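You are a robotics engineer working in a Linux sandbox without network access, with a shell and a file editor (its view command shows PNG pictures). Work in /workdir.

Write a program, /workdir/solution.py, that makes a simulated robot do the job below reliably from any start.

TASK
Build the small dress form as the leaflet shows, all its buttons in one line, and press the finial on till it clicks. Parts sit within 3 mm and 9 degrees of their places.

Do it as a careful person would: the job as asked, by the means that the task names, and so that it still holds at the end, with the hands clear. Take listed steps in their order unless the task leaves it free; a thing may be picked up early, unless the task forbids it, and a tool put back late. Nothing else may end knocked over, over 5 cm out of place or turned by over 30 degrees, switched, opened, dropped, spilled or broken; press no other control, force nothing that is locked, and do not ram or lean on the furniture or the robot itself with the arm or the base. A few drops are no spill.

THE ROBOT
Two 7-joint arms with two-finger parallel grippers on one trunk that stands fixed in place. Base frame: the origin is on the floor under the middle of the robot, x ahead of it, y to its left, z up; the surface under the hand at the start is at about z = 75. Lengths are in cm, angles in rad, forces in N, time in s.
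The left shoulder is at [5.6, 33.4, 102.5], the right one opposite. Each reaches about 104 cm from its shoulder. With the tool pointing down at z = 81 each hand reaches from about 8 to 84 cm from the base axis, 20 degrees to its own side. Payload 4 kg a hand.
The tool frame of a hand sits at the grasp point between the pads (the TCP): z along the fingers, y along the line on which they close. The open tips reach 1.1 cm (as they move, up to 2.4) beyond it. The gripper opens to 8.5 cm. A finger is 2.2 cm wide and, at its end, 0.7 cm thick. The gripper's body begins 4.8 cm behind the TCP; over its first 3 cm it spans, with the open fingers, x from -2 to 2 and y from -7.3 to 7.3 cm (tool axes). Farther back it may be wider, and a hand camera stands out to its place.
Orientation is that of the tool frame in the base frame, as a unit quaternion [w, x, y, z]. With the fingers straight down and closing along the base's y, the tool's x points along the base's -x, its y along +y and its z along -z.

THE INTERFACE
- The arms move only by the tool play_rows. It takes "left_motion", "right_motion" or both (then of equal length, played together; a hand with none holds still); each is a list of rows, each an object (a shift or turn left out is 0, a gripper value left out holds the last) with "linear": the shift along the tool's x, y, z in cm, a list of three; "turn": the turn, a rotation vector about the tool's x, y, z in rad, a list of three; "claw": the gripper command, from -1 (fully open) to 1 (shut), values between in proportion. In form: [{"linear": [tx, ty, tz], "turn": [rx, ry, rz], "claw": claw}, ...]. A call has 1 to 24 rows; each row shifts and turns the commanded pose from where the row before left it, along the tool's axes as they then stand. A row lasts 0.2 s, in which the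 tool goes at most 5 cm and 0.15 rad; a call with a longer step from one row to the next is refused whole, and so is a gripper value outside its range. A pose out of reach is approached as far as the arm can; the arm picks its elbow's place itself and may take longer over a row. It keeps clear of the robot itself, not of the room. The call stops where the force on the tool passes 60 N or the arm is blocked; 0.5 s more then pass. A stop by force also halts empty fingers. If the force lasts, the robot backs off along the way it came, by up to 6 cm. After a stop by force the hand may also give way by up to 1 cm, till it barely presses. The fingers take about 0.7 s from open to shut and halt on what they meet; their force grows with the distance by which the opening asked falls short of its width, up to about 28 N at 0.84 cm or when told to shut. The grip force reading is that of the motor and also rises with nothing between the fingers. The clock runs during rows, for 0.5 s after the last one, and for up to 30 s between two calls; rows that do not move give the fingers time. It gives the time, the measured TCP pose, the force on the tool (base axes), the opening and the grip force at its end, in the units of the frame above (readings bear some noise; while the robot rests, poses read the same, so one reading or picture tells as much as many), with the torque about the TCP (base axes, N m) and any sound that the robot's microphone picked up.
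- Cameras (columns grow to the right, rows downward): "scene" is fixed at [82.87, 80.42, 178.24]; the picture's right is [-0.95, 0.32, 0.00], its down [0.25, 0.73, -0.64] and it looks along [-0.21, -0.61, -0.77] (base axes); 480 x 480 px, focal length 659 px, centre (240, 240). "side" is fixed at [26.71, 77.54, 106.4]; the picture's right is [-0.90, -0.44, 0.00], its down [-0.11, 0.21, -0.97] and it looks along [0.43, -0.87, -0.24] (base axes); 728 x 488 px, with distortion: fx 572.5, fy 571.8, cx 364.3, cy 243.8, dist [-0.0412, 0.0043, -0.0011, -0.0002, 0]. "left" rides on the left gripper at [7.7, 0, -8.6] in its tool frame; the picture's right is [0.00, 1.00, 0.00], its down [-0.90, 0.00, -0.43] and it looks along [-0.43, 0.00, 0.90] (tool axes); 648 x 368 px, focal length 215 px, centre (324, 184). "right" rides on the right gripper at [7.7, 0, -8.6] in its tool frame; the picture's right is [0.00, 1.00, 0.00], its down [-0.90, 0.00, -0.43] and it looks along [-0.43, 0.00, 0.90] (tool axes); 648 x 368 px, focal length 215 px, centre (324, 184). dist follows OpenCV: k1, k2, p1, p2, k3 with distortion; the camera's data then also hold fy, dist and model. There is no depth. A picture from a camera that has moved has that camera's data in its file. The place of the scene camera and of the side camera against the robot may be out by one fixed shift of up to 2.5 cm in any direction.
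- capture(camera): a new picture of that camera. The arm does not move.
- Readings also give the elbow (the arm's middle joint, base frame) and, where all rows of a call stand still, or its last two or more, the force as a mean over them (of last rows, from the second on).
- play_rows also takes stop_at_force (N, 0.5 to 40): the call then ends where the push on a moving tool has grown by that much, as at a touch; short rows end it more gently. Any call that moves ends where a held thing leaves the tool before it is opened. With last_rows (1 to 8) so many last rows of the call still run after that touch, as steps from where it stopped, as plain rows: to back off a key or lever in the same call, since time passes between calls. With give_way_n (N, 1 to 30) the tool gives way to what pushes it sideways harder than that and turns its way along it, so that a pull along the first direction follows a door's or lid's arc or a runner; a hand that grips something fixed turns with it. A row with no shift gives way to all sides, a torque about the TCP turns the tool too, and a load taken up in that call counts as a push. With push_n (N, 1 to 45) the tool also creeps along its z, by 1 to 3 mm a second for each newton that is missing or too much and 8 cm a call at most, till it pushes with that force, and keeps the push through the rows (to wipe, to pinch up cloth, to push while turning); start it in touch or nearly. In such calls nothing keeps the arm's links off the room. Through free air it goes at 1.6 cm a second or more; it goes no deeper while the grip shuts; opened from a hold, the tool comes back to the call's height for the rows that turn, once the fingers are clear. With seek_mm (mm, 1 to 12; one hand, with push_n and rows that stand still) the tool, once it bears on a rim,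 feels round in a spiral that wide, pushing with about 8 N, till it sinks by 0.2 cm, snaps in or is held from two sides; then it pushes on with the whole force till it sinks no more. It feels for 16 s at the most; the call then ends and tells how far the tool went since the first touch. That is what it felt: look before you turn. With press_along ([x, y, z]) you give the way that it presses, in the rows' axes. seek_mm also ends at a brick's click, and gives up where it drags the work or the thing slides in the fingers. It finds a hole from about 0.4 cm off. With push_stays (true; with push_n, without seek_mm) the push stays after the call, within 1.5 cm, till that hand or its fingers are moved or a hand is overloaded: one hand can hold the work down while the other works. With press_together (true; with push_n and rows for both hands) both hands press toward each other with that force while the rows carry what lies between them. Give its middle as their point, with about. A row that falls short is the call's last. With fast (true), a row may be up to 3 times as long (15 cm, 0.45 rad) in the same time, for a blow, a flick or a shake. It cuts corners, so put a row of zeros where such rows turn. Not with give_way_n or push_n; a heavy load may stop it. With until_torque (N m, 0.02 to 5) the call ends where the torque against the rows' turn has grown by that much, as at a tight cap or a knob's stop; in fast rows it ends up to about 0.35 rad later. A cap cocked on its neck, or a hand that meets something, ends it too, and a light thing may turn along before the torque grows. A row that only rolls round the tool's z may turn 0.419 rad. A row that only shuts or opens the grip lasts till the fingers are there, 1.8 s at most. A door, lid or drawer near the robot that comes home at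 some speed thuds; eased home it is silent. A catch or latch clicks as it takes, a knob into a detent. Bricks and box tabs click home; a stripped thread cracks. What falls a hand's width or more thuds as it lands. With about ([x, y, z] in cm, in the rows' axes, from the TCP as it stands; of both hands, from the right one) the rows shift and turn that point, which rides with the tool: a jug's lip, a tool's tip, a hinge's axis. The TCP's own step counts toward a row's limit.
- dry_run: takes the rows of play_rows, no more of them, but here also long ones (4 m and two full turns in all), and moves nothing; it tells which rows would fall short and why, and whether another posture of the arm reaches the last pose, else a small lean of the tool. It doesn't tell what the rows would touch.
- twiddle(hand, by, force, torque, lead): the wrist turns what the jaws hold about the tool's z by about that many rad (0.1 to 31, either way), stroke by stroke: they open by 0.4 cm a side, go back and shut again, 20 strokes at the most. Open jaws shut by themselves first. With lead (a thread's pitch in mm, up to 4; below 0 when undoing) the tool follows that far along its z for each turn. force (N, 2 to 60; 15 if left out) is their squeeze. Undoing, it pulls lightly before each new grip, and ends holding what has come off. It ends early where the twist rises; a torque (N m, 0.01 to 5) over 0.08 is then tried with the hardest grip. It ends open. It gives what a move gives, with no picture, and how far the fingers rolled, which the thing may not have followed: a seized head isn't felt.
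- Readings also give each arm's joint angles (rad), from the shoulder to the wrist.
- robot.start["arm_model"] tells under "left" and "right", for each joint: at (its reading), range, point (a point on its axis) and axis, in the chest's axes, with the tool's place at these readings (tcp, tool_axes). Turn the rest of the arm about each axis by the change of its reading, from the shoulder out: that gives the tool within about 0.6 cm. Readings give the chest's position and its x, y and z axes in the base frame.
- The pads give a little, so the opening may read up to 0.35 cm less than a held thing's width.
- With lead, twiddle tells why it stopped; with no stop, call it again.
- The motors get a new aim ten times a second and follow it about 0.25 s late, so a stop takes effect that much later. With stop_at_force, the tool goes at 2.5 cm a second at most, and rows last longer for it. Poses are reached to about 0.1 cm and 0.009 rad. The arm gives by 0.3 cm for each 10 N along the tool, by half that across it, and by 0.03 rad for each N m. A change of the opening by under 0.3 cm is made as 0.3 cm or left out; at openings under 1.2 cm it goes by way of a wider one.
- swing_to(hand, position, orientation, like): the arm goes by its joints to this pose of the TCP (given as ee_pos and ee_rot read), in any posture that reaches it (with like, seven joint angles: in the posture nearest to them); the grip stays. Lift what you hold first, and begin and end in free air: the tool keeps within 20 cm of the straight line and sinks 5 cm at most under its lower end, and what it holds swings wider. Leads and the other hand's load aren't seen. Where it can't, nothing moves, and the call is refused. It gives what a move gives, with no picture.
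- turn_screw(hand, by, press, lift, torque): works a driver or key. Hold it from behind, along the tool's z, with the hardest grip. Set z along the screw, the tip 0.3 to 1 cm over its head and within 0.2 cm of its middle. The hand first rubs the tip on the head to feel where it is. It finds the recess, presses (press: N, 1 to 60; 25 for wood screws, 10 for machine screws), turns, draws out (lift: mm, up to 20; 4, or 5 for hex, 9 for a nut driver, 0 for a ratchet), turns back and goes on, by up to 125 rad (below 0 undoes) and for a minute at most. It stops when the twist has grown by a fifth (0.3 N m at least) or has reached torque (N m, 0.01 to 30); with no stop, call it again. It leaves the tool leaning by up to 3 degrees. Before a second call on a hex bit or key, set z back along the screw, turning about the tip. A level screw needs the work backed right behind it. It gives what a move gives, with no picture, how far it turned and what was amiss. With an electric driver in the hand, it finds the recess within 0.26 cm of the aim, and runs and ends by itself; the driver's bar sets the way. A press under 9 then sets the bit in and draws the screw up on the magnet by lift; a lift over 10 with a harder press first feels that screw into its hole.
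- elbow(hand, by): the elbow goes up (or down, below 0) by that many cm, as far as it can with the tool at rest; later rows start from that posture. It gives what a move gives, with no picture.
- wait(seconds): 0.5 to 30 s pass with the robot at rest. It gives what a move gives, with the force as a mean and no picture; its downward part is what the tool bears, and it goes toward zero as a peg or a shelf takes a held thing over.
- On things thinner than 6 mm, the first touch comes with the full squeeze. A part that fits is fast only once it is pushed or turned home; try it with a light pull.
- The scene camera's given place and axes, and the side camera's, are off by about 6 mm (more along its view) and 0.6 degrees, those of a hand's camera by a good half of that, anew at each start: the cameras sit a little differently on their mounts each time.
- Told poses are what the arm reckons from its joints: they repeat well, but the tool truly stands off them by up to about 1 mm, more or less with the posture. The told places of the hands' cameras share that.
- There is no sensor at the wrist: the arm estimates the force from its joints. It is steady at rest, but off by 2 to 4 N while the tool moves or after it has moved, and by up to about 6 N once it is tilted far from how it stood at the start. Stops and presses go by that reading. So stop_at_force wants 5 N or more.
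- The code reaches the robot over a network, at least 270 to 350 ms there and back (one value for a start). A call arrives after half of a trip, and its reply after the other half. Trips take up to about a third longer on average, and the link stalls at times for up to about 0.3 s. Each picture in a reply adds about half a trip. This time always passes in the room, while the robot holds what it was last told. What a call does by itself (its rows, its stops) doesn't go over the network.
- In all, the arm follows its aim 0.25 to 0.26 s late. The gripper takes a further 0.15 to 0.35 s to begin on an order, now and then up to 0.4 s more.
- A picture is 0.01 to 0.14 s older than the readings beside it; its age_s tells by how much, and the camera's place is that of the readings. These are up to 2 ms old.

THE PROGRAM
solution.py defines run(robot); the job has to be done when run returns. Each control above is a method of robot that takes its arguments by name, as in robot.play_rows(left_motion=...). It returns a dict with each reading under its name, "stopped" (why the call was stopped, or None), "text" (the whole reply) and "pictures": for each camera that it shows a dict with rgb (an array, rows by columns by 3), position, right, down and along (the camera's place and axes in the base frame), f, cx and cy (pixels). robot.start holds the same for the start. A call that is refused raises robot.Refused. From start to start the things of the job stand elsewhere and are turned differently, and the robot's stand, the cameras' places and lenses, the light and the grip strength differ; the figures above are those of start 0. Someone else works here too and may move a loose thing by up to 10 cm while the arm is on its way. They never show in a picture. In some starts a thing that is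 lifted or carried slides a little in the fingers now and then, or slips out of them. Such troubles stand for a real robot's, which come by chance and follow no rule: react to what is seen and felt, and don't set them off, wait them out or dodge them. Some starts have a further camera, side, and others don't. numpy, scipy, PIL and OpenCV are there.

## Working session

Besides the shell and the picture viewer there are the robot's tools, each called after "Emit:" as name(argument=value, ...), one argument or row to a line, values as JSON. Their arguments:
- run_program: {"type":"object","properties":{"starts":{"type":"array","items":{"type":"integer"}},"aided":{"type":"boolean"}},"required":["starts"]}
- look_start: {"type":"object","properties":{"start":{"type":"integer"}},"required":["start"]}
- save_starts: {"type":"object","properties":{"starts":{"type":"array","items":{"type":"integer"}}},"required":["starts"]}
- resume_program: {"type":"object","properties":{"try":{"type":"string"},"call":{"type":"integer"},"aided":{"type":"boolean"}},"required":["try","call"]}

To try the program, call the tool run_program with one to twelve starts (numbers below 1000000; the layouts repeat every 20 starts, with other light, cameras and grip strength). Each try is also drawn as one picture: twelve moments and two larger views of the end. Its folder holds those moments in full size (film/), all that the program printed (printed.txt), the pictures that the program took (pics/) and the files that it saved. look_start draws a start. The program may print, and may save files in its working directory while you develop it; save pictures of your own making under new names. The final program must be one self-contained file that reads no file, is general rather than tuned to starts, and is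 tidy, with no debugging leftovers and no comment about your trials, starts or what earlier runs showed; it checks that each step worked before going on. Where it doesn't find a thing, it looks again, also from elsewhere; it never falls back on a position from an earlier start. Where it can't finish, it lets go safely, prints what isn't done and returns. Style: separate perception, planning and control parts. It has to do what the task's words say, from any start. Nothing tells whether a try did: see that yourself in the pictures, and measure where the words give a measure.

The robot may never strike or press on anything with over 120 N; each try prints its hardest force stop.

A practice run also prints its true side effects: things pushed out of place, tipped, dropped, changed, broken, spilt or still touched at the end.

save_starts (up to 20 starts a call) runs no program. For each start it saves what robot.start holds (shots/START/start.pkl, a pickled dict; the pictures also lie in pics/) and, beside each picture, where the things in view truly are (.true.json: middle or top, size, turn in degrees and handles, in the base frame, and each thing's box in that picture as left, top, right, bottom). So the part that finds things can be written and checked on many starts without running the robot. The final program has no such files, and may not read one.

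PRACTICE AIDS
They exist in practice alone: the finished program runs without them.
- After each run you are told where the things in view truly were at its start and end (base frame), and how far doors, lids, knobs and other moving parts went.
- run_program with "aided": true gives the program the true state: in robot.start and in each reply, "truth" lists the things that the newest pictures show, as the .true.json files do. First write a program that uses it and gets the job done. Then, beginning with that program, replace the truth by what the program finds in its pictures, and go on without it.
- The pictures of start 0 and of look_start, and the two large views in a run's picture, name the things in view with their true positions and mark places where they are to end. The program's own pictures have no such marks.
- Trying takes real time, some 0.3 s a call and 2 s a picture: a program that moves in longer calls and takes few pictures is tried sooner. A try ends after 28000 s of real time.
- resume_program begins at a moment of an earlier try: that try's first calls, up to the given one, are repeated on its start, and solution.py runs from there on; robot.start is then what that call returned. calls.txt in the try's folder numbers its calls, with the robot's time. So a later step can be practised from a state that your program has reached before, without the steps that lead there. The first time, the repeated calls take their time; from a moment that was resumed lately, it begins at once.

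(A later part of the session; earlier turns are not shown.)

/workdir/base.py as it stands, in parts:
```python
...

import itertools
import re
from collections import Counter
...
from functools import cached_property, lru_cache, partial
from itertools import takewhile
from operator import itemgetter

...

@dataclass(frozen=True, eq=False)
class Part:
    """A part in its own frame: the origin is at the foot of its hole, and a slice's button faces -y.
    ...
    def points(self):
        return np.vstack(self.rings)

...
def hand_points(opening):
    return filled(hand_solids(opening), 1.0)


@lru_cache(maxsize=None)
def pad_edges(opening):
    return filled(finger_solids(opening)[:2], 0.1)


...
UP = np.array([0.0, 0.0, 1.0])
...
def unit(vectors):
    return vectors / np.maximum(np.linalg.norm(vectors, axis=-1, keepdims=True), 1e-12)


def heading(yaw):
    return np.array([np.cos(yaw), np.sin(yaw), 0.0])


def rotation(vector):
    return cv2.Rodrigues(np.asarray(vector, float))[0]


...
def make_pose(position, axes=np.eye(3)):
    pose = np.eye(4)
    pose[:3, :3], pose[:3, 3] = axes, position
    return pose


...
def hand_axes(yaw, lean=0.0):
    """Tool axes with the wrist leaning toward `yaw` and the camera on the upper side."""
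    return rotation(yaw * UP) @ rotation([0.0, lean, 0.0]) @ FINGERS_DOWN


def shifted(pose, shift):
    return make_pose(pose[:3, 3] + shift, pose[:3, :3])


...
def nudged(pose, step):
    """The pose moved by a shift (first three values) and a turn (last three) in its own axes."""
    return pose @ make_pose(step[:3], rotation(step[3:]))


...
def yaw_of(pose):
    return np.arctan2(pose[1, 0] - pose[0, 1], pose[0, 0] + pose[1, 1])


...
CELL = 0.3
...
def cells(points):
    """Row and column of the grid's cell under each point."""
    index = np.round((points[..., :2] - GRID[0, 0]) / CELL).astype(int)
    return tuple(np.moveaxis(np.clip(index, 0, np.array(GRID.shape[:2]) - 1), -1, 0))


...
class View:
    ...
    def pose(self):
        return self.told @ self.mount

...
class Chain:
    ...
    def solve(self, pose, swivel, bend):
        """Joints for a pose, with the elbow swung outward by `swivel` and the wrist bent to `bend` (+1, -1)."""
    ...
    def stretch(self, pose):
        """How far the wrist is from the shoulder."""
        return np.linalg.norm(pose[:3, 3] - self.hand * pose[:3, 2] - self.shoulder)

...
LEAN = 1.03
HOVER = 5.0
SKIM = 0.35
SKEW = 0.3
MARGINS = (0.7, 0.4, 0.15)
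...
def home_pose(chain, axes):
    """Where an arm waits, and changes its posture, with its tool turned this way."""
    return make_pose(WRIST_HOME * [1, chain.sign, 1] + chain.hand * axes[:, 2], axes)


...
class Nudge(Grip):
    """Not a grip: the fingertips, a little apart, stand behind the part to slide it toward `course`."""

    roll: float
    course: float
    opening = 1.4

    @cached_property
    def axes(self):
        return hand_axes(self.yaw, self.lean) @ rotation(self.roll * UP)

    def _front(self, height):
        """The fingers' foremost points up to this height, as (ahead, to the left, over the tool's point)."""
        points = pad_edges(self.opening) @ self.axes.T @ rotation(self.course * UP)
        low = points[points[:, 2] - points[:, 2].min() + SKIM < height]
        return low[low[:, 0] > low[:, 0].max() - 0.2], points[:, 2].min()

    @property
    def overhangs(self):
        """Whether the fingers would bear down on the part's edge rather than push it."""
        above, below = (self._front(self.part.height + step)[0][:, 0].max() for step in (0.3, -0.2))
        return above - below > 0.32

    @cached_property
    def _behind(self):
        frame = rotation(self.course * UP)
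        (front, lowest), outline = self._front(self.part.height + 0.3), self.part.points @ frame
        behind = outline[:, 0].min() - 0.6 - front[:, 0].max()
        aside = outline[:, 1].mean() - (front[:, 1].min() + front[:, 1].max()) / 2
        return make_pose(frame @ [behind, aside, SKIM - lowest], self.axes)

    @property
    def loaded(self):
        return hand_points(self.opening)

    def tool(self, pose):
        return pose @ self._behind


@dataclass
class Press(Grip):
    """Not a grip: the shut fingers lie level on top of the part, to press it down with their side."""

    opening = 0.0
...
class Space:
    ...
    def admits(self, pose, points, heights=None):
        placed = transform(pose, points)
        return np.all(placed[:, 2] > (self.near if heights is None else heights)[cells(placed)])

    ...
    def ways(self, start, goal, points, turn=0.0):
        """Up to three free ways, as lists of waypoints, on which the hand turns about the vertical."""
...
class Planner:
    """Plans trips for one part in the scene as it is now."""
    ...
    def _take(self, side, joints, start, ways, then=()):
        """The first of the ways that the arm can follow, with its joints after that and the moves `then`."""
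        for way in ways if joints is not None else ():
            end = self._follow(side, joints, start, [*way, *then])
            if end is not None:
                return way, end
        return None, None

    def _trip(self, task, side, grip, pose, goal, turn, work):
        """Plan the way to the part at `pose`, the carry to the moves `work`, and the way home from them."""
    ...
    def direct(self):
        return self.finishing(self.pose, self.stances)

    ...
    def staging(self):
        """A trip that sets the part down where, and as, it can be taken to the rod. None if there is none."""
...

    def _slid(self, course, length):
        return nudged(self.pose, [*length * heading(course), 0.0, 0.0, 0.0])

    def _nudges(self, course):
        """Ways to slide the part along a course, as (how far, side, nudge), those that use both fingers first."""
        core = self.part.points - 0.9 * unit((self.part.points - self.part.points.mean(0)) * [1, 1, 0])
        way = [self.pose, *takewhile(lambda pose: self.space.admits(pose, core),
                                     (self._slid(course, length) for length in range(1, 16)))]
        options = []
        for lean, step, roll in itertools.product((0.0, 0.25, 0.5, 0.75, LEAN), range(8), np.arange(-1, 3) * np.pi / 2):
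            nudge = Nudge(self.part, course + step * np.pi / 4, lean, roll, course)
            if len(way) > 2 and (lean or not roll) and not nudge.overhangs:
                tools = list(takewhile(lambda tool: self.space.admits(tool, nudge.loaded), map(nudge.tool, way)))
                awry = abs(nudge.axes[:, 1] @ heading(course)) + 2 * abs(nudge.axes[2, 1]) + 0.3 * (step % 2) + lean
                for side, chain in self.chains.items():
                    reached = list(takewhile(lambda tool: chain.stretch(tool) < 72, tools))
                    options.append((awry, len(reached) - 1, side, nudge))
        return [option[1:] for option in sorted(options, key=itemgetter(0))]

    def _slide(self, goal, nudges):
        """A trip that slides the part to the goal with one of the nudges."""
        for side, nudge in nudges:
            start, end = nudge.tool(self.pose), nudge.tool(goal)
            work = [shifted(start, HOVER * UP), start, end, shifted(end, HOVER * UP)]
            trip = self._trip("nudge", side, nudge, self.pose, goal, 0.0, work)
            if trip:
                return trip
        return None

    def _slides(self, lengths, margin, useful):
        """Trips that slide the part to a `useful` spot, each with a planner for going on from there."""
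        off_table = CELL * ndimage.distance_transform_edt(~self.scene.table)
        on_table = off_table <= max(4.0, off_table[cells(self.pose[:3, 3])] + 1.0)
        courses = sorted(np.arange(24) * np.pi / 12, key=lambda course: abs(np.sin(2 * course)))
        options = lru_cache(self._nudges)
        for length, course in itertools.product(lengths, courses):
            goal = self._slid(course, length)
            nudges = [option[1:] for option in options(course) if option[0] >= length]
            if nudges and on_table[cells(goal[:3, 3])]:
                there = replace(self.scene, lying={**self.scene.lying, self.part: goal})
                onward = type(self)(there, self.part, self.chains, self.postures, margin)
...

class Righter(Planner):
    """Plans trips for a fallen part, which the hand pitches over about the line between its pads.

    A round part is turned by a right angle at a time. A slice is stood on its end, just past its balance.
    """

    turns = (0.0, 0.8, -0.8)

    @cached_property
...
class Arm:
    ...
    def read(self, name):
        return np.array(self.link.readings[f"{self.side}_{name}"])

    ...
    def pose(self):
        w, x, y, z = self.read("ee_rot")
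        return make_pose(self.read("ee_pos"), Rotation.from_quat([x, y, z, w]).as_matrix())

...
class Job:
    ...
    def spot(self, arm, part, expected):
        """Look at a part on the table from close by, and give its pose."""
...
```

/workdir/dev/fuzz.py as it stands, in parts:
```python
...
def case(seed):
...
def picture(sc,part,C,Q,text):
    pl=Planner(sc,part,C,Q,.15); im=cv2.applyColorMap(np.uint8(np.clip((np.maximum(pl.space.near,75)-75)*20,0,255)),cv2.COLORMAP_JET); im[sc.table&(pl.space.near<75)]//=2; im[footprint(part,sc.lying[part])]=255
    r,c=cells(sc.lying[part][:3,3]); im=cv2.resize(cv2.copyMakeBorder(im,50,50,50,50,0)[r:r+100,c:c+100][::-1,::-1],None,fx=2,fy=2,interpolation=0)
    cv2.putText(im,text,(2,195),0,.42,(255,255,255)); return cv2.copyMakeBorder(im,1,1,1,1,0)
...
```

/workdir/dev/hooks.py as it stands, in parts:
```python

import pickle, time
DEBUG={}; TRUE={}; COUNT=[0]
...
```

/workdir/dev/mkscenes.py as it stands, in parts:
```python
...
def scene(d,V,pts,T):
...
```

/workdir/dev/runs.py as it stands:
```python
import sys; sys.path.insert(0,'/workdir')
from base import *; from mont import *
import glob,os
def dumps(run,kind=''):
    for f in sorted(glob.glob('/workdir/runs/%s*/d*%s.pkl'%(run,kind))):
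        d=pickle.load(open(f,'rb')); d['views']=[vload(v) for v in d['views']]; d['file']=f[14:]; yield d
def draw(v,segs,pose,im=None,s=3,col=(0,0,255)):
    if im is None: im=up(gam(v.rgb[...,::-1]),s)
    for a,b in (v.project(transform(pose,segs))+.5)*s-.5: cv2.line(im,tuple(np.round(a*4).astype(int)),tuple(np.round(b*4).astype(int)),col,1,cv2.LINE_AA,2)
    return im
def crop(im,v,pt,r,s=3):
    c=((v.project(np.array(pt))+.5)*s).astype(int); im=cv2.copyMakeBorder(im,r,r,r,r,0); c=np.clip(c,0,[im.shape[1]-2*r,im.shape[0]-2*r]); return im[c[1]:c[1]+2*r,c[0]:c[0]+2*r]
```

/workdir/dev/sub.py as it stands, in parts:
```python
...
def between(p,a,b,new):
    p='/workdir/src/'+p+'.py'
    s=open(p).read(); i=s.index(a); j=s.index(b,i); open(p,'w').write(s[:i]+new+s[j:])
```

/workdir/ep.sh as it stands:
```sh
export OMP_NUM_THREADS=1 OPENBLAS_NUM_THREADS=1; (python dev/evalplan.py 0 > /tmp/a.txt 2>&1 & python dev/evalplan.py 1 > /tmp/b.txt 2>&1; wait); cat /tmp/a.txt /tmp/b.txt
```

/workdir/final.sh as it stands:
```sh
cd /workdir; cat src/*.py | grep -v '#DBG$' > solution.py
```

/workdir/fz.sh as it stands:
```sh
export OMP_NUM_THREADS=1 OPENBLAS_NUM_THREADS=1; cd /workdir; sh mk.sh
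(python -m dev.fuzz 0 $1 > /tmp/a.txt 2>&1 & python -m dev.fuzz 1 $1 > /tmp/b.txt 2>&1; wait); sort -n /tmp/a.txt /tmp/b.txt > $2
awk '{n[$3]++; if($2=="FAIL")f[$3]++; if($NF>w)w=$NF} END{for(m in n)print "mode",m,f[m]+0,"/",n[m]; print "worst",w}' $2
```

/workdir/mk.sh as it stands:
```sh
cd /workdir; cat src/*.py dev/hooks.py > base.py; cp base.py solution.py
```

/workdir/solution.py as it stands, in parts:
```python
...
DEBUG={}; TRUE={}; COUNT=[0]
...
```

```bash
cd /workdir && cat > /tmp/e.py <<'E'
from dev.sub import *
f='42_plan'
between(f,'''    roll: float
    course''','''@dataclass
class Press''','''    roll: float
    course: float
    opening, skim, slack = 1.4, 0.35, 0.6

    @cached_property
    def axes(self):
        return hand_axes(self.yaw, self.lean) @ rotation(self.roll * UP)

    @cached_property
    def _pads(self):
        """Points on the pads, as seen from the tool's point: along the course, to its left and up."""
        return pad_points(self.opening) @ self.axes.T @ rotation(self.course * UP)

    def _front(self, margin):
        """The foremost of those points that lie no more than this margin higher than the part's top."""
        low = self._pads[self._pads[:, 2] - self._pads[:, 2].min() + self.skim < self.part.height + margin]
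        return low[low[:, 0] > low[:, 0].max() - 0.2]

    @property
    def overhangs(self):
        """Whether the fingers would bear down on the part's edge rather than push it."""
        return self._front(0.3)[:, 0].max() > self._front(-0.2)[:, 0].max() + 0.32

    @cached_property
    def _behind(self):
        frame = rotation(self.course * UP)
        front, outline = self._front(0.3), self.part.points @ frame
        back = outline[:, 0].min() - self.slack - front[:, 0].max()
        aside = outline[:, 1].mean() - (front[:, 1].min() + front[:, 1].max()) / 2
        return make_pose(frame @ [back, aside, self.skim - self._pads[:, 2].min()], self.axes)

    @property
    def loaded(self):
        return hand_points(self.opening)

    def tool(self, pose):
        return pose @ self._behind


''')
sub(f,'SKIM = 0.35\n','')
sub('10_shapes','def pad_edges','def pad_points')
between(f,'    def _slid(self, course, length):','class Righter','''    def _slid(self, course, length):
        return nudged(self.pose, [*length * heading(course), 0.0, 0.0, 0.0])

    def _nudges(self, course):
        """Ways to slide the part along a course, as (how far, side, nudge), those that use both fingers first."""
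        core = self.part.points - 0.9 * unit((self.part.points - self.part.points.mean(0)) * [1, 1, 0])
        way, options = [self._slid(course, length) for length in range(16)], []
        way[1:] = itertools.takewhile(lambda pose: self.space.admits(pose, core), way[1:])
        for lean, step, roll in itertools.product((0.0, 0.25, 0.5, 0.75, LEAN), range(8), (0, 1, -1, 2)):
            nudge = Nudge(self.part, course + step * np.pi / 4, lean, roll * np.pi / 2, course)
            if len(way) > 2 and (lean or not roll) and not nudge.overhangs:
                tools = itertools.takewhile(lambda tool: self.space.admits(tool, nudge.loaded), map(nudge.tool, way))
                awry = abs(nudge.axes[:, 1] @ heading(course)) + 2 * abs(nudge.axes[2, 1]) + 0.3 * (step % 2) + lean
                for (side, chain), free in zip(self.chains.items(), itertools.tee(tools)):
                    reached = list(itertools.takewhile(lambda tool: chain.stretch(tool) < 72, free))
                    options.append((awry, len(reached) - 1, side, nudge))
        return [option[1:] for option in sorted(options, key=itemgetter(0))]

    def _slide(self, goal, nudges):
        """A trip that slides the part to the goal with one of the nudges."""
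        for side, nudge in nudges:
            start, end = nudge.tool(self.pose), nudge.tool(goal)
            work = [shifted(start, HOVER * UP), start, end, shifted(end, HOVER * UP)]
            trip = self._trip("nudge", side, nudge, self.pose, goal, 0.0, work)
            if trip:
                return trip
        return None

    def _slides(self, lengths, margin, useful):
        """Trips that slide the part to a `useful` spot, each with a planner for going on from there."""
        off_table = CELL * ndimage.distance_transform_edt(~self.scene.table)
        on_table = off_table <= max(4.0, off_table[cells(self.pose[:3, 3])] + 1.0)
        courses = sorted(np.arange(24) * np.pi / 12, key=lambda course: abs(np.sin(2 * course)))
        options = lru_cache(self._nudges)
        for length, course in itertools.product(lengths, courses):
            rest = self._slid(course, length - Nudge.slack)
            nudges = [(side, nudge) for longest, side, nudge in options(course) if longest >= length]
            if nudges and on_table[cells(rest[:3, 3])]:
                there = replace(self.scene, lying={**self.scene.lying, self.part: rest})
                onward = type(self)(there, self.part, self.chains, self.postures, margin)
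                trip = useful(onward) and self._slide(self._slid(course, length), nudges[:6])
                if trip:
                    yield trip, onward

    def nudging(self):
        """A trip that slides the part out of a tight spot. None if there is none."""
        slides = itertools.islice(self._slides((4, 6, 9, 12, 15), MARGINS[0], attrgetter("upright_grips")), 6)
        return next((trip for trip, onward in slides if onward.direct() or onward.staging()), None)

    def edging(self):
        """A trip that slides the part to where a second one can slide it out. None if there is none."""
        slides = itertools.islice(self._slides((11, 8, 6, 5, 4, 3, 2), MARGINS[-1], lambda onward: True), 10)
        return next((trip for trip, onward in slides if onward.nudging()), None)


''')
sub(f,'''                tools = itertools.takewhile(lambda tool: self.space.admits(tool, nudge.loaded), map(nudge.tool, way))
''','''                free = list(takewhile(lambda tool: self.space.admits(tool, nudge.loaded), map(nudge.tool, way)))
''')
sub(f,'''                for (side, chain), free in zip(self.chains.items(), itertools.tee(tools)):
                    reached = list(itertools.takewhile(''','''                for side, chain in self.chains.items():
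                    reached = list(takewhile(''')
sub(f,'way[1:] = itertools.takewhile','way[1:] = takewhile')
sub('00_head','import itemgetter','import attrgetter, itemgetter')
sub('00_head','import itertools\n','')
sub('00_head','from itertools import takewhile','from itertools import combinations, cycle, islice, product, takewhile')
E
PYTHONPATH=. python /tmp/e.py; grep -o "itertools\.[a-z]*" src/*.py -h | sort | uniq -c; sed -i 's/itertools\.\([a-z]\)/\1/g' src/*.py; sed -i 's/^import pickle, time$/import pickle, time, itertools/' dev/hooks.py; sed -i 's/^from base import \*; from mont/import itertools\nfrom base import *; from mont/' dev/runs.py; grep -n "\bproduct\b *=\|\bcycle\b *=\|\bislice\b *=" src/*.py; sh mk.sh; time sh ep.sh | cut -c1-150
```

```text
      3 itertools.combinations
      1 itertools.cycle
      5 itertools.islice
     11 itertools.product
40 1.4s l(0.50){off0 x65 z106}R207 R176 lR267 rR267 lR267 l(0.25)R267 R267 L87 rR267 {off1 x56 z106}R267+ lR267 R176 L117 {off0 x61 z103}R176 Pr252-1
42 0.8s {off0 x48 z103}L92+ R183 lR183 {off2 x46 z106}L183+ l{off0 x43 z107}R183 l(0.25){off0 x53 z106}R183+ L183 {off0 x53 z106}R183+ {off11 x53 z103
44 1.6s {off2 x48 z103}R190 rL160 lR220+ r(0.25)R220+ lR220+ l(0.25)R220+ rR220+ l(0.25)R220+ rR220+ R220+ lR220+ L160 r{off0 x61 z106}L160 {off0 x57 
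46 1.3s {off0 x60 z103}L150 R240 L91 rPUSH6(0.25)*r(0.25)L91 R271 l(0.25)R271 r(-0.25)R271+ r(0.75)R271 r(0.25)R271 lR271 l(0.25)R271 L150+ {off2 x53 
48 0.6s <should>l(0.50){off0 x62 z103}L149 R208+ lL89 l(0.50)L89 lL89 l(0.25)R269 rL89 l(0.25)L89 rL89 lR269 r(0.25)R269 r(0.50)R208+ L149 {off0 x69 z
13 1.8s {off1 x48 z106}L167 R167 <neck p>r(0.25)lR167+ {off2 x40 z106}L167+ rR167 lR167 r(0.25)R167 l{off0 x56 z106}R167+ lPUSH6(0.25)*lR167 l{off0 x4
35 0.7s {off0 x45 z107}L180 R180 lR180 rR180 lR180 l*R180 r*R180 l(-0.25){off0 x46 z106}R180 R180 l{off1 x43 z107}R180 l{off0 x55 z106}R180+ {off7 x59
39 0.9s {off1 x51 z103}L97 R216+ L97+ R277 lL97 l(0.25)L97 l(0.50)*L97 l(0.50)L97 rL97 L97 lL97 {off2 x56 z106}L126 R247 {off0 x62 z103}R187 Pr247-1
41 1.9s {off0 x56 z103}R214+ R185 <neck p>l(0.25)lR185 rR185 lR185 l(0.50){off0 x56 z106}R185 rR185 l{off0 x56 z106}R185 rPUSH6(0.25)*r(-0.25)*R185 l{
43 1.0s {off0 x59 z103}R166 L166 lR166+ rR166 lR166+ l{off0 x55 z106}R166 rR166 l{off0 x56 z106}R166 rPUSH4(0.25)*rR166 lR166+ l{off0 x57 z107}R166+ r
45 1.1s {off0 x56 z103}L199 R199 lR260+ rR260 L80+ l*R260 rR260 lR260 rR260 lR260 lPUSH4(0.50)*l{off4 x48 z107}R260 r(0.50)R199 L109+ {off1 x51 z103}L
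47 1.0s r(0.25){off4 x46 z103}L202 R172 l{off4 x46 z106}R172+ r{off4 x46 z106}R172+ l{off4 x46 z106}R172+ l{off4 x46 z106}R172+ r(0.25)R172 l(0.50){of
49 3.4s <should>l{off0 x56 z106}R176 R176 lR266 rR266+ L86+ lR266 rR266 lR266 rR266 lR266 l{off0 x55 z106}R266 L115 r(-0.25)R176 {off0 x56 z106}L115+ 
31 0.7s {off0 x45 z103}L205 R205 lR175 rR175 R175 lR175 lR175 rR175 rR175 lR175+ lR175 {off5 x68 z106}R205+ R205 {off0 x55 z107}L175 Pr190-1
37 0.6s {off1 x47 z103}L163 lL163 l(0.25)L104 rPUSH4l(0.75)L104 lL104 l(0.25)L104 L104 lL104 rL104 lL104 L104 R223+ {off1 x58 z106}L163 {off0 x51 z106
real	1m2.485s
user	2m0.839s
sys	0m0.599s
```

```bash
cd /workdir && cat /tmp/a.txt /tmp/b.txt | grep -c FAIL; cat /tmp/a.txt /tmp/b.txt | wc -l; cat > /tmp/chk.sh <<'E'
cd /workdir; sh final.sh; awk 'length>120{print FILENAME": "FNR}' solution.py; wc -l solution.py
E
sh /tmp/chk.sh; sh fz.sh 0:450 /tmp/f3.txt
```

```text
0
15
1953 solution.py
Still running in the background as job /tmp/bash_jobs.1000/645d0a8b2592 (pid 11228).
```

```bash
cd /workdir && cat /tmp/bash_jobs.1000/645d0a8b2592/stdout | tail -4; grep FAIL /tmp/f3.txt; grep -v " ok \| FAIL " /tmp/f3.txt | head
```

```text
mode 0 1 / 150
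mode 1 10 / 150
mode 2 6 / 150
worst 299.4
2 FAIL 2 028_start111 yellow_slice 71,-33 r44 - 23.8
13 FAIL 1 034_start219 neck_ring 72,9 r8 - 14.6
31 FAIL 1 028_start104 neck_ring 72,-15 r8 - 9.3
79 FAIL 1 025_start18 neck_ring 73,1 r8 - 10.1
91 FAIL 1 028_start109 yellow_slice 79,-8 r17 - 24.8
106 FAIL 1 028_start104 finial 77,-2 r7 - 5.3
109 FAIL 1 028_start104 orange_slice 77,-15 r9 - 11.3
179 FAIL 2 034_start221 neck_ring 73,2 r7 - 7.0
185 FAIL 2 027_start18 yellow_slice 79,1 r14 - 299.4
205 FAIL 1 028_start104 neck_ring 80,-12 r10 - 12.0
220 FAIL 1 028_start110 neck_ring 76,12 r9 - 20.7
242 FAIL 2 028_start109 hip_disc 86,-10 r24 - 22.6
259 FAIL 1 027_start13 teal_slice 74,-7 r10 - 10.9
353 FAIL 2 025_start19 neck_piece 68,-1 r9 - 16.6
415 FAIL 1 027_start19 shoulder_slice 78,0 r15 - 39.4
434 FAIL 2 034_start219 yellow_slice 73,-0 r11 - 15.4
444 FAIL 0 028_start108 neck_piece 82,-4 r18 - 40.1
```

```bash
cd /workdir && grep "^185 " /tmp/f0.txt; printf "185\n444\n415\n220\n91\n" > /tmp/h3.txt; cat > dev/why3.py <<'E'
from dev.fuzz import *
ims=[]
for seed in map(int,open(sys.argv[1]).read().split()):
    run,mode,sc,part,C,Q=case(seed); pl=Planner(sc,part,C,Q,.15); o=[]; ims.append(picture(sc,part,C,Q,str(seed)))
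    off=CELL * ndimage.distance_transform_edt(~sc.table)
    for k in range(24):
        course=k*np.pi/12; ns=pl._nudges(course); L=max([n[0] for n in ns],default=0)
        if L<2: continue
        s=''
        for l in range(2,L+1):
            rest=pl._slid(course,l-.6); on=Planner(replace(sc,lying={**sc.lying,part:rest}),part,C,Q,.7)
            s+='x' if off[cells(rest[:3,3])]>max(4,off[cells(pl.pose[:3,3])]+1) else 'G' if on.upright_grips else '.'
        o.append('%d:%s'%(round(np.degrees(course+yaw_of(pl.pose)))%360,s))
    print(seed,part.name,np.round(pl.pose[:2,3]),np.round(sc.stand[:2,3]),len(pl.upright_grips),' '.join(o),flush=True)
cv2.imwrite('v.png',np.hstack(ims))
E
python -m dev.why3 /tmp/h3.txt
```

```text
185 ok 2 027_start18 yellow_slice 79,1 r14 <shou>snsm 140.8
185 yellow slice [79.  1.] [65. -0.] 1 263:GGGGGGGGGGGGG. 278:GGGGGG........ 293:G.....xxxxxxxx 308:...xxxxx 323:..xx 338:.xxxx 353:.xxx 8:.xxx 23:.xxxx 38:..xxxx 53:..xxxxxx 68:....xxxxxxxxxx 83:G....... 98:GGGG... 113:GGGG.... 128:GGG...GGGG 143:GG...... 158:G.... 173:G... 188:G... 203:G... 218:GG.... 233:GGG..... 248:GGGGGGGGGGGGGG
444 neck piece [82. -4.] [69.  7.] 0 226:... 241:.. 256:. 271:.. 286:. 301:. 316:x 331:x 1:xxxxxxxxxx
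415 shoulder slice [78.  0.] [64.  7.] 0 184:.. 199:.. 244:. 289:. 304:. 319:xx
220 neck ring [76. 12.] [67. 12.] 0 240:.. 255:. 270:.... 285:... 75:.. 120:..
91 yellow slice [79. -8.] [65.  1.] 0 285:. 300:. 315:xx 270:.
```

View /workdir/v.png

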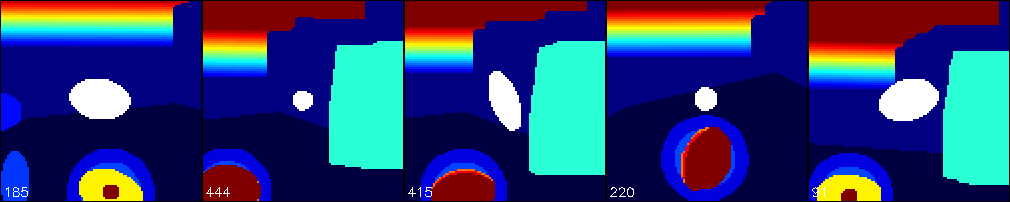

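```bash
cd /workdir && cat > /tmp/t.py <<'E'
from dev.fuzz import *
run,mode,sc,part,C,Q=case(185)
for course,l in ((0,0),(263,4),(263,9),(248,9),(248,14),(98,4),(128,10)):
  p0=Planner(sc,part,C,Q,.4); rest=p0._slid(np.radians(course)-yaw_of(p0.pose),l)
  pl=Planner(replace(sc,lying={**sc.lying,part:rest}),part,C,Q,.4); o=[]
  for side,grip in pl.upright_grips:
    ch=C[side]; tool=grip.tool(pl.pose); hover=shifted(tool,HOVER*UP)
    ps=[pl._take(side,ch.solve(tool,s,1),tool,[[hover]])[1] for s in(.7,.35,1.,1.3)]
    ent=pl.space.ways(hover,home_pose(ch,hover[:3,:3]),hand_points(grip.opening))
    o.append('%s y%d l%.2f r%.1f %s'%(side[0],np.degrees(grip.yaw+yaw_of(rest))%360,grip.lean,ch.stretch(hover),'P' if all(p is None for p in ps) else 'E' if not ent else 'F' if not any(pl._take(side,p,hover,ent)[0] for p in ps) else '.'))
  t=time.time(); print(course,l,o,bool(pl.staging()),round(time.time()-t,1),[(s,round(np.degrees(g.yaw+yaw_of(sc.stand)))) for s,g in pl.stances],round(np.degrees(yaw_of(rest))),round(np.degrees(yaw_of(sc.stand))))
E
PYTHONPATH=. python /tmp/t.py
```

```text
Traceback (most recent call last):
  File "/tmp/t.py", line 1, in <module>
    from dev.fuzz import *
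  File "/workdir/dev/fuzz.py", line 2, in <module>
    from dev.runs import *
  File "/workdir/dev/runs.py", line 3, in <module>
    from base import *; from mont import *
    ^^^^^^^^^^^^^^^^^^
  File "/workdir/base.py", line 17, in <module>
    import cv2
ModuleNotFoundError: No module named 'cv2'
```

```bash
cd /workdir && echo $PYTHONPATH; cp /tmp/t.py dev/t185.py; python -m dev.t185
```

```text
0 0 ['r y262 l0.75 r71.5 .'] False 1.2 [('right', 252), ('left', 72)] -97 72
263 4 ['r y262 l0.75 r70.5 .'] False 1.2 [('right', 252), ('left', 72)] -97 72
263 9 ['r y262 l0.50 r71.2 .'] True 0.3 [('right', 252), ('left', 72)] -97 72
248 9 ['r y262 l0.25 r71.8 .', 'r y82 l-0.25 r71.8 .', 'r y262 l0.50 r69.1 .'] True 0.4 [('right', 252), ('left', 72)] -97 72
248 14 ['r y262 l0.00 r71.9 .', 'r y82 l0.00 r71.9 .', 'r y262 l0.25 r69.0 .', 'r y82 l-0.25 r69.0 .', 'r y262 l0.50 r66.6 .'] True 0.4 [('right', 252), ('left', 72)] -97 72
98 4 ['r y262 l0.75 r71.8 .'] True 0.7 [('right', 252), ('left', 72)] -97 72
128 10 ['l y82 l0.00 r71.9 .', 'l y262 l0.00 r71.9 .', 'l y82 l0.25 r70.6 .', 'l y262 l-0.25 r70.6 .', 'l y82 l0.50 r69.9 .'] True 0.8 [('right', 252), ('left', 72)] -97 72
```

```bash
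cd /workdir && cat > /tmp/e.py <<'E'
from dev.sub import *
f='42_plan'
between(f,'    def _slides(self, lengths, margin, useful):','class Righter','''    @cached_property
    def _courses(self):
        """The ways to slide the part along each course, those along its axes first."""
        courses = sorted(np.arange(24) * np.pi / 12, key=lambda course: abs(np.sin(2 * course)))
        return {course: self._nudges(course) for course in courses}

    def _slides(self, length, margin, useful):
        """Trips that slide the part this far to a `useful` spot, each with a planner for going on from there."""
        off_table = CELL * ndimage.distance_transform_edt(~self.scene.table)
        on_table = off_table <= max(4.0, off_table[cells(self.pose[:3, 3])] + 1.0)
        for course, options in self._courses.items():
            rest = self._slid(course, length - Nudge.slack)
            nudges = [(side, nudge) for longest, side, nudge in options if longest >= length]
            if nudges and on_table[cells(rest[:3, 3])]:
                there = replace(self.scene, lying={**self.scene.lying, self.part: rest})
                onward = type(self)(there, self.part, self.chains, self.postures, margin)
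                trip = useful(onward) and self._slide(self._slid(course, length), nudges[:6])
                if trip:
                    yield trip, onward

    def nudging(self):
        """A trip that slides the part out of a tight spot. None if there is none."""
        for length in (4, 6, 9, 12, 15):
            for trip, onward in islice(self._slides(length, MARGINS[0], attrgetter("upright_grips")), 3):
                if onward.direct() or onward.staging():
                    return trip
        return None

    def edging(self):
        """A trip that slides the part to where a second one can slide it out. None if there is none."""
        for length in (11, 8, 6, 5, 4, 3, 2):
            for trip, onward in islice(self._slides(length, MARGINS[-1], lambda onward: True), 2):
                if onward.nudging():
                    return trip
        return None


''')
E
python /tmp/e.py; (cat /tmp/hard.txt; echo 185) > /tmp/hard4.txt; sh fz.sh /tmp/hard4.txt /tmp/f4.txt; grep -c FAIL /tmp/f4.txt; grep "^185\|^220" /tmp/f4.txt; sh ep.sh | grep -c FAIL; cut -c1-10 /tmp/a.txt /tmp/b.txt | tr '\n' ' '
```

```text
mode 0 1 / 2
mode 1 10 / 15
mode 2 5 / 16
worst 223.2
16
185 ok 2 027_start18 yellow_slice 79,1 r14 <shou>snsm 223.2
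220 FAIL 1 028_start110 neck_ring 76,12 r9 - 18.4
0
40 1.5s l( 42 0.8s {o 44 1.8s {o 46 1.4s {o 48 0.7s <s 13 2.0s {o 35 0.8s {o 39 1.0s {o 41 1.9s {o 43 1.6s {o 45 1.6s {o 47 1.1s r( 49 4.1s <s 31 0.8s {o 37 1.7s {o 
```

```bash
cd /workdir; cp -r src /tmp/src_036; sh /tmp/chk.sh; cat src/30_camera.py src/32_fit.py; sed -n 1,22p solution.py; python - <<'E'
import ast,re
s=open('solution.py').read(); t=ast.parse(s)
names=set()
for n in ast.walk(t):
    if isinstance(n,(ast.FunctionDef,ast.ClassDef)): names.add(n.name)
    if isinstance(n,(ast.Import,ast.ImportFrom)): names|={a.asname or a.name for a in n.names}
for n in t.body:
    if isinstance(n,ast.Assign): names|={x.id for x in ast.walk(n.targets[0]) if isinstance(x,ast.Name)}
print([n for n in names if len(re.findall(r'\b%s\b'%n,s))<2]); print('\n\n\n\n' in s, re.findall(r'note\(|dump\(|DEBUG|open\(',s))
E
```

```text
1963 solution.py


# ======================================================================================
# Perception: cameras, finding the parts, and fitting their outlines.
# ======================================================================================

class View:
    """A picture from a hand's camera. `mount` corrects the camera's told place."""

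    def __init__(self, picture, tool, opening, mount=np.eye(4)):
        self.rgb = np.ascontiguousarray(picture["rgb"])
        self.smooth = cv2.GaussianBlur(self.rgb.astype(np.float32), (0, 0), 0.6)
        axes = np.column_stack([picture["right"], picture["down"], picture["along"]])
        self.told = make_pose(picture["position"], Rotation.from_matrix(axes).as_matrix())
        self.focal = picture["f"]
        self.centre = np.array([picture["cx"], picture["cy"]]) - 0.5
        self.tool, self.opening, self.mount = tool, opening, mount

    @property
    def pose(self):
        return self.told @ self.mount

    def project(self, points):
        pose = self.pose
        local = (points - pose[:3, 3]) @ pose[:3, :3]
        return self.centre + self.focal * local[..., :2] / np.maximum(local[..., 2:], 0.5)

    def rays(self, pixels):
        flat = (np.asarray(pixels, float) - self.centre) / self.focal
        return unit(np.concatenate([flat, np.ones_like(flat[..., :1])], -1) @ self.pose[:3, :3].T)

    def cover(self, solids, margin=2):
        """A mask of the pixels that these convex clouds of points cover."""
        mask = np.zeros(self.rgb.shape[:2], np.uint8)
        for solid in solids:
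            hull = cv2.convexHull(np.round(self.project(solid)).astype(np.int32))
            cv2.fillConvexPoly(mask, hull, 1)
        return cv2.dilate(mask, np.ones((2 * margin + 1,) * 2, np.uint8)) > 0

    @cached_property
    def fingers(self):
        return self.cover([transform(self.tool, solid) for solid in finger_solids(self.opening)], 4)

    def sample(self, image, pixels):
        """The image's values at pixels that are given as a two-dimensional array of places."""
        return cv2.remap(image, pixels.astype(np.float32), None, cv2.INTER_LINEAR,
                         borderMode=cv2.BORDER_REPLICATE)

    def shows(self, pixels, hidden):
        """Which of the pixels lie in the picture and outside the mask `hidden`."""
        column, row = np.moveaxis(np.round(pixels).astype(int), -1, 0)
        rows, columns = hidden.shape
        inside = (column > 1) & (column < columns - 2) & (row > 1) & (row < rows - 2)
        return inside & ~hidden[np.clip(row, 0, rows - 1), np.clip(column, 0, columns - 1)]


def match_features(views):
    """For each pair of views: the two views and the pixels at which they show the same features."""
    sift = cv2.SIFT_create(2500, contrastThreshold=0.015)
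    features = []
    for view in views:
        grey = cv2.resize(cv2.cvtColor(view.rgb, cv2.COLOR_RGB2GRAY), None, fx=2, fy=2,
                          interpolation=cv2.INTER_CUBIC)
        points, descriptors = sift.detectAndCompute(grey, None)
        if len(points) > 2:
            features.append((view, (np.array([point.pt for point in points]) - 0.75) / 2, descriptors))
    pairs = []
    for (first, here, these), (second, there, those) in combinations(features, 2):
        nearest = cv2.BFMatcher().knnMatch(these, those, k=2)
        good = np.array([(a.queryIdx, a.trainIdx) for a, b in nearest if a.distance < 0.75 * b.distance], int)
        if len(good):
            pairs.append((first, here[good[:, 0]], second, there[good[:, 1]]))
    return pairs


def ray_misses(first, here, second, there):
    """How far, in pixels, the two rays of each match pass by each other."""
    a, b = first.rays(here), second.rays(there)
    base = unit(second.pose[:3, 3] - first.pose[:3, 3])
    lever = np.hypot(*(np.linalg.norm(np.cross(base, ray), axis=1) for ray in (a, b)))
    return first.focal * (np.cross(a, b) @ base) / lever


def calibrate(views, pairs):
    """Find the camera's true place on its mount, and correct the views by it."""

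    def misses(step):
        for view in views:
            view.mount = nudged(np.eye(4), step)
        return np.concatenate([ray_misses(*pair) for pair in pairs])

    step, spread = np.zeros(6), np.array([0.35, 0.35, 0.35, 0.006, 0.006, 0.006])
    for gate, scale in ((10.0, 2.0), (3.0, 0.6), (1.2, 0.3)):
        close = np.abs(misses(step)) < gate
        step = least_squares(lambda s: np.r_[misses(s)[close], 0.3 * s / spread], step, loss="cauchy",
                             f_scale=scale, x_scale=spread).x
    misses(step)
    return views[0].mount


def triangulate(pairs):
    """The places of the matched features."""
    points = []
    for first, here, second, there in pairs:
        a, b = first.rays(here), second.rays(there)
        normal = np.cross(a, b)
        sine = np.linalg.norm(normal, axis=1)
        depth = np.sum(np.cross(second.pose[:3, 3] - first.pose[:3, 3], b) * normal, 1) / np.maximum(sine, 0.01) ** 2
        sound = (np.abs(ray_misses(first, here, second, there)) < 1.0) & (sine > 0.15) & (depth > 8)
        points.append((first.pose[:3, 3] + depth[:, None] * a)[sound])
    return np.vstack(points)


def silhouette(view, pose, rings):
    """The segments, as pairs of points, that bound the picture of a convex stack of rings."""
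    points = np.vstack(rings)
    hull = cv2.convexHull(view.project(transform(pose, points)).astype(np.float32), returnPoints=False).ravel()
    return np.stack([points[hull], points[np.roll(hull, -1)]], 1)


def loop(ring):
    return np.stack([ring, np.roll(ring, -1, 0)], 1)


def edge_points(view, pose, segments, hidden, spacing=2.0):
    """Points spread along the segments' pictures, with their pixels and the normals there."""
    ends = view.project(transform(pose, segments))
    run = ends[:, 1] - ends[:, 0]
    lengths = np.maximum(np.linalg.norm(run, axis=1), 1e-6)
    total = np.cumsum(lengths)
    marks = np.arange(spacing / 2, total[-1], max(spacing, total[-1] / 400))
    index = np.searchsorted(total, marks)
    share = 1 - (total[index] - marks) / lengths[index]
    points = segments[index, 0] + share[:, None] * (segments[index, 1] - segments[index, 0])
    pixels = view.project(transform(pose, points))
    normals = (run / lengths[:, None])[index] @ [[0, -1], [1, 0]]
    off_corner = (lengths[index] < 8) | (np.minimum(share, 1 - share) * lengths[index] > 1.5)
    keep = view.shows(pixels, hidden) & off_corner
    return points[keep], pixels[keep], normals[keep]


def search_edges(view, pixels, normals, reach):
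    """How far along each normal the picture has an edge, and that edge's contrast."""
    offsets = np.arange(-reach - 1.0, reach + 1.01, 0.5)
    lines = pixels[:, None] + offsets[:, None] * normals[:, None]
    along = (normals @ [[0, 1], [-1, 0]])[:, None]
    profile = sum(view.sample(view.smooth, lines + side * along) for side in (-1, 0, 1)) / 3
    slope = np.linalg.norm(profile[:, 2:] - profile[:, :-2], axis=2)
    before, middle, after = slope[:, :-2], slope[:, 1:-1], slope[:, 2:]
    peaks = np.where((middle >= before) & (middle >= after), middle, 0.0)
    best = np.argmax(np.sqrt(peaks) * np.exp(-0.5 * (offsets[2:-2] / reach) ** 2), axis=1)
    before, middle, after, peaks = (array[np.arange(len(best)), best] for array in (before, middle, after, peaks))
    fraction = (after - before) / np.maximum(2 * (2 * middle - before - after), 1e-6)
    return offsets[2:-2][best] + 0.5 * np.clip(fraction, -0.5, 0.5), peaks


@dataclass
class Fit:
    pose: np.ndarray
    match: float
    count: int


def fit_outline(edges, pose, views, freedom, reaches=(6, 4, 2.5, 1.5, 1.5), hidden=None, carried=None):
    """Move a model until its edges lie on those in the views.

    `edges(view, pose)` gives the model's visible segments and `freedom` how far it is likely to be
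    from `pose` along and about its own axes. `carried` tells how it has moved from view to view.
    """
    hidden = hidden or [view.fingers for view in views]
    carried = carried or [np.eye(4)] * len(views)
    stiffness = 1 / np.maximum(freedom, 1e-6) ** 2
    moved, match, count = np.zeros(6), 0.0, 0
    for reach in reaches:
        rows = []
        for view, mask, motion in zip(views, hidden, carried):
            seen = motion @ pose
            points, pixels, normals = edge_points(view, seen, edges(view, seen), mask)
            if len(points):
                slopes = [np.sum((view.project(transform(nudged(seen, 1e-3 * step), points)) - pixels) * normals, 1)
                          for step in np.eye(6)]
                rows.append(np.column_stack([1e3 * np.transpose(slopes), *search_edges(view, pixels, normals, reach)]))
        if not rows:
            return Fit(pose, 0.0, 0)
        rows = np.vstack(rows)
        slopes, offsets, contrast = rows[:, :6], rows[:, 6], rows[:, 7]
        step = np.zeros(6)
        for scale in np.geomspace(reach / 1.5, reach / 5, 5):
            misses = offsets - slopes @ step
            weights = np.clip((contrast - 3) / 15, 0, 1) / (1 + (misses / scale) ** 2) ** 2
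            weighted = slopes.T * weights
            step = np.linalg.solve(weighted @ slopes + np.diag(stiffness), weighted @ offsets - stiffness * moved)
        pose, moved = nudged(pose, step), moved + step
        match, count = np.mean((np.abs(offsets - slopes @ step) < 0.7) & (contrast > 4)), len(rows)
    return Fit(pose, match, count)
"""Build the small dress form: thread its parts onto the rod in the leaflet's order and press the finial home.

The hands' cameras survey the table, and the outline of each part is fitted to their pictures. A part that lies
awkwardly is first set down where, and as, a leaning hand can take it. That hand sights the rod and the held part,
runs the part down the rod by touch, lets go and looks whether it sits there. All slices go on with their buttons
to the same side. After a setback the part is put back, the table is surveyed anew and the step is planned again.
"""

import re
from collections import Counter
from contextlib import contextmanager, suppress
from dataclasses import dataclass, field, replace
from functools import cached_property, lru_cache, partial
from itertools import combinations, cycle, islice, product, takewhile
from operator import attrgetter, itemgetter

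import cv2
import numpy as np
from scipy import ndimage
from scipy.optimize import least_squares
from scipy.spatial.distance import cdist
from scipy.spatial.transform import Rotation
[]
False []
```

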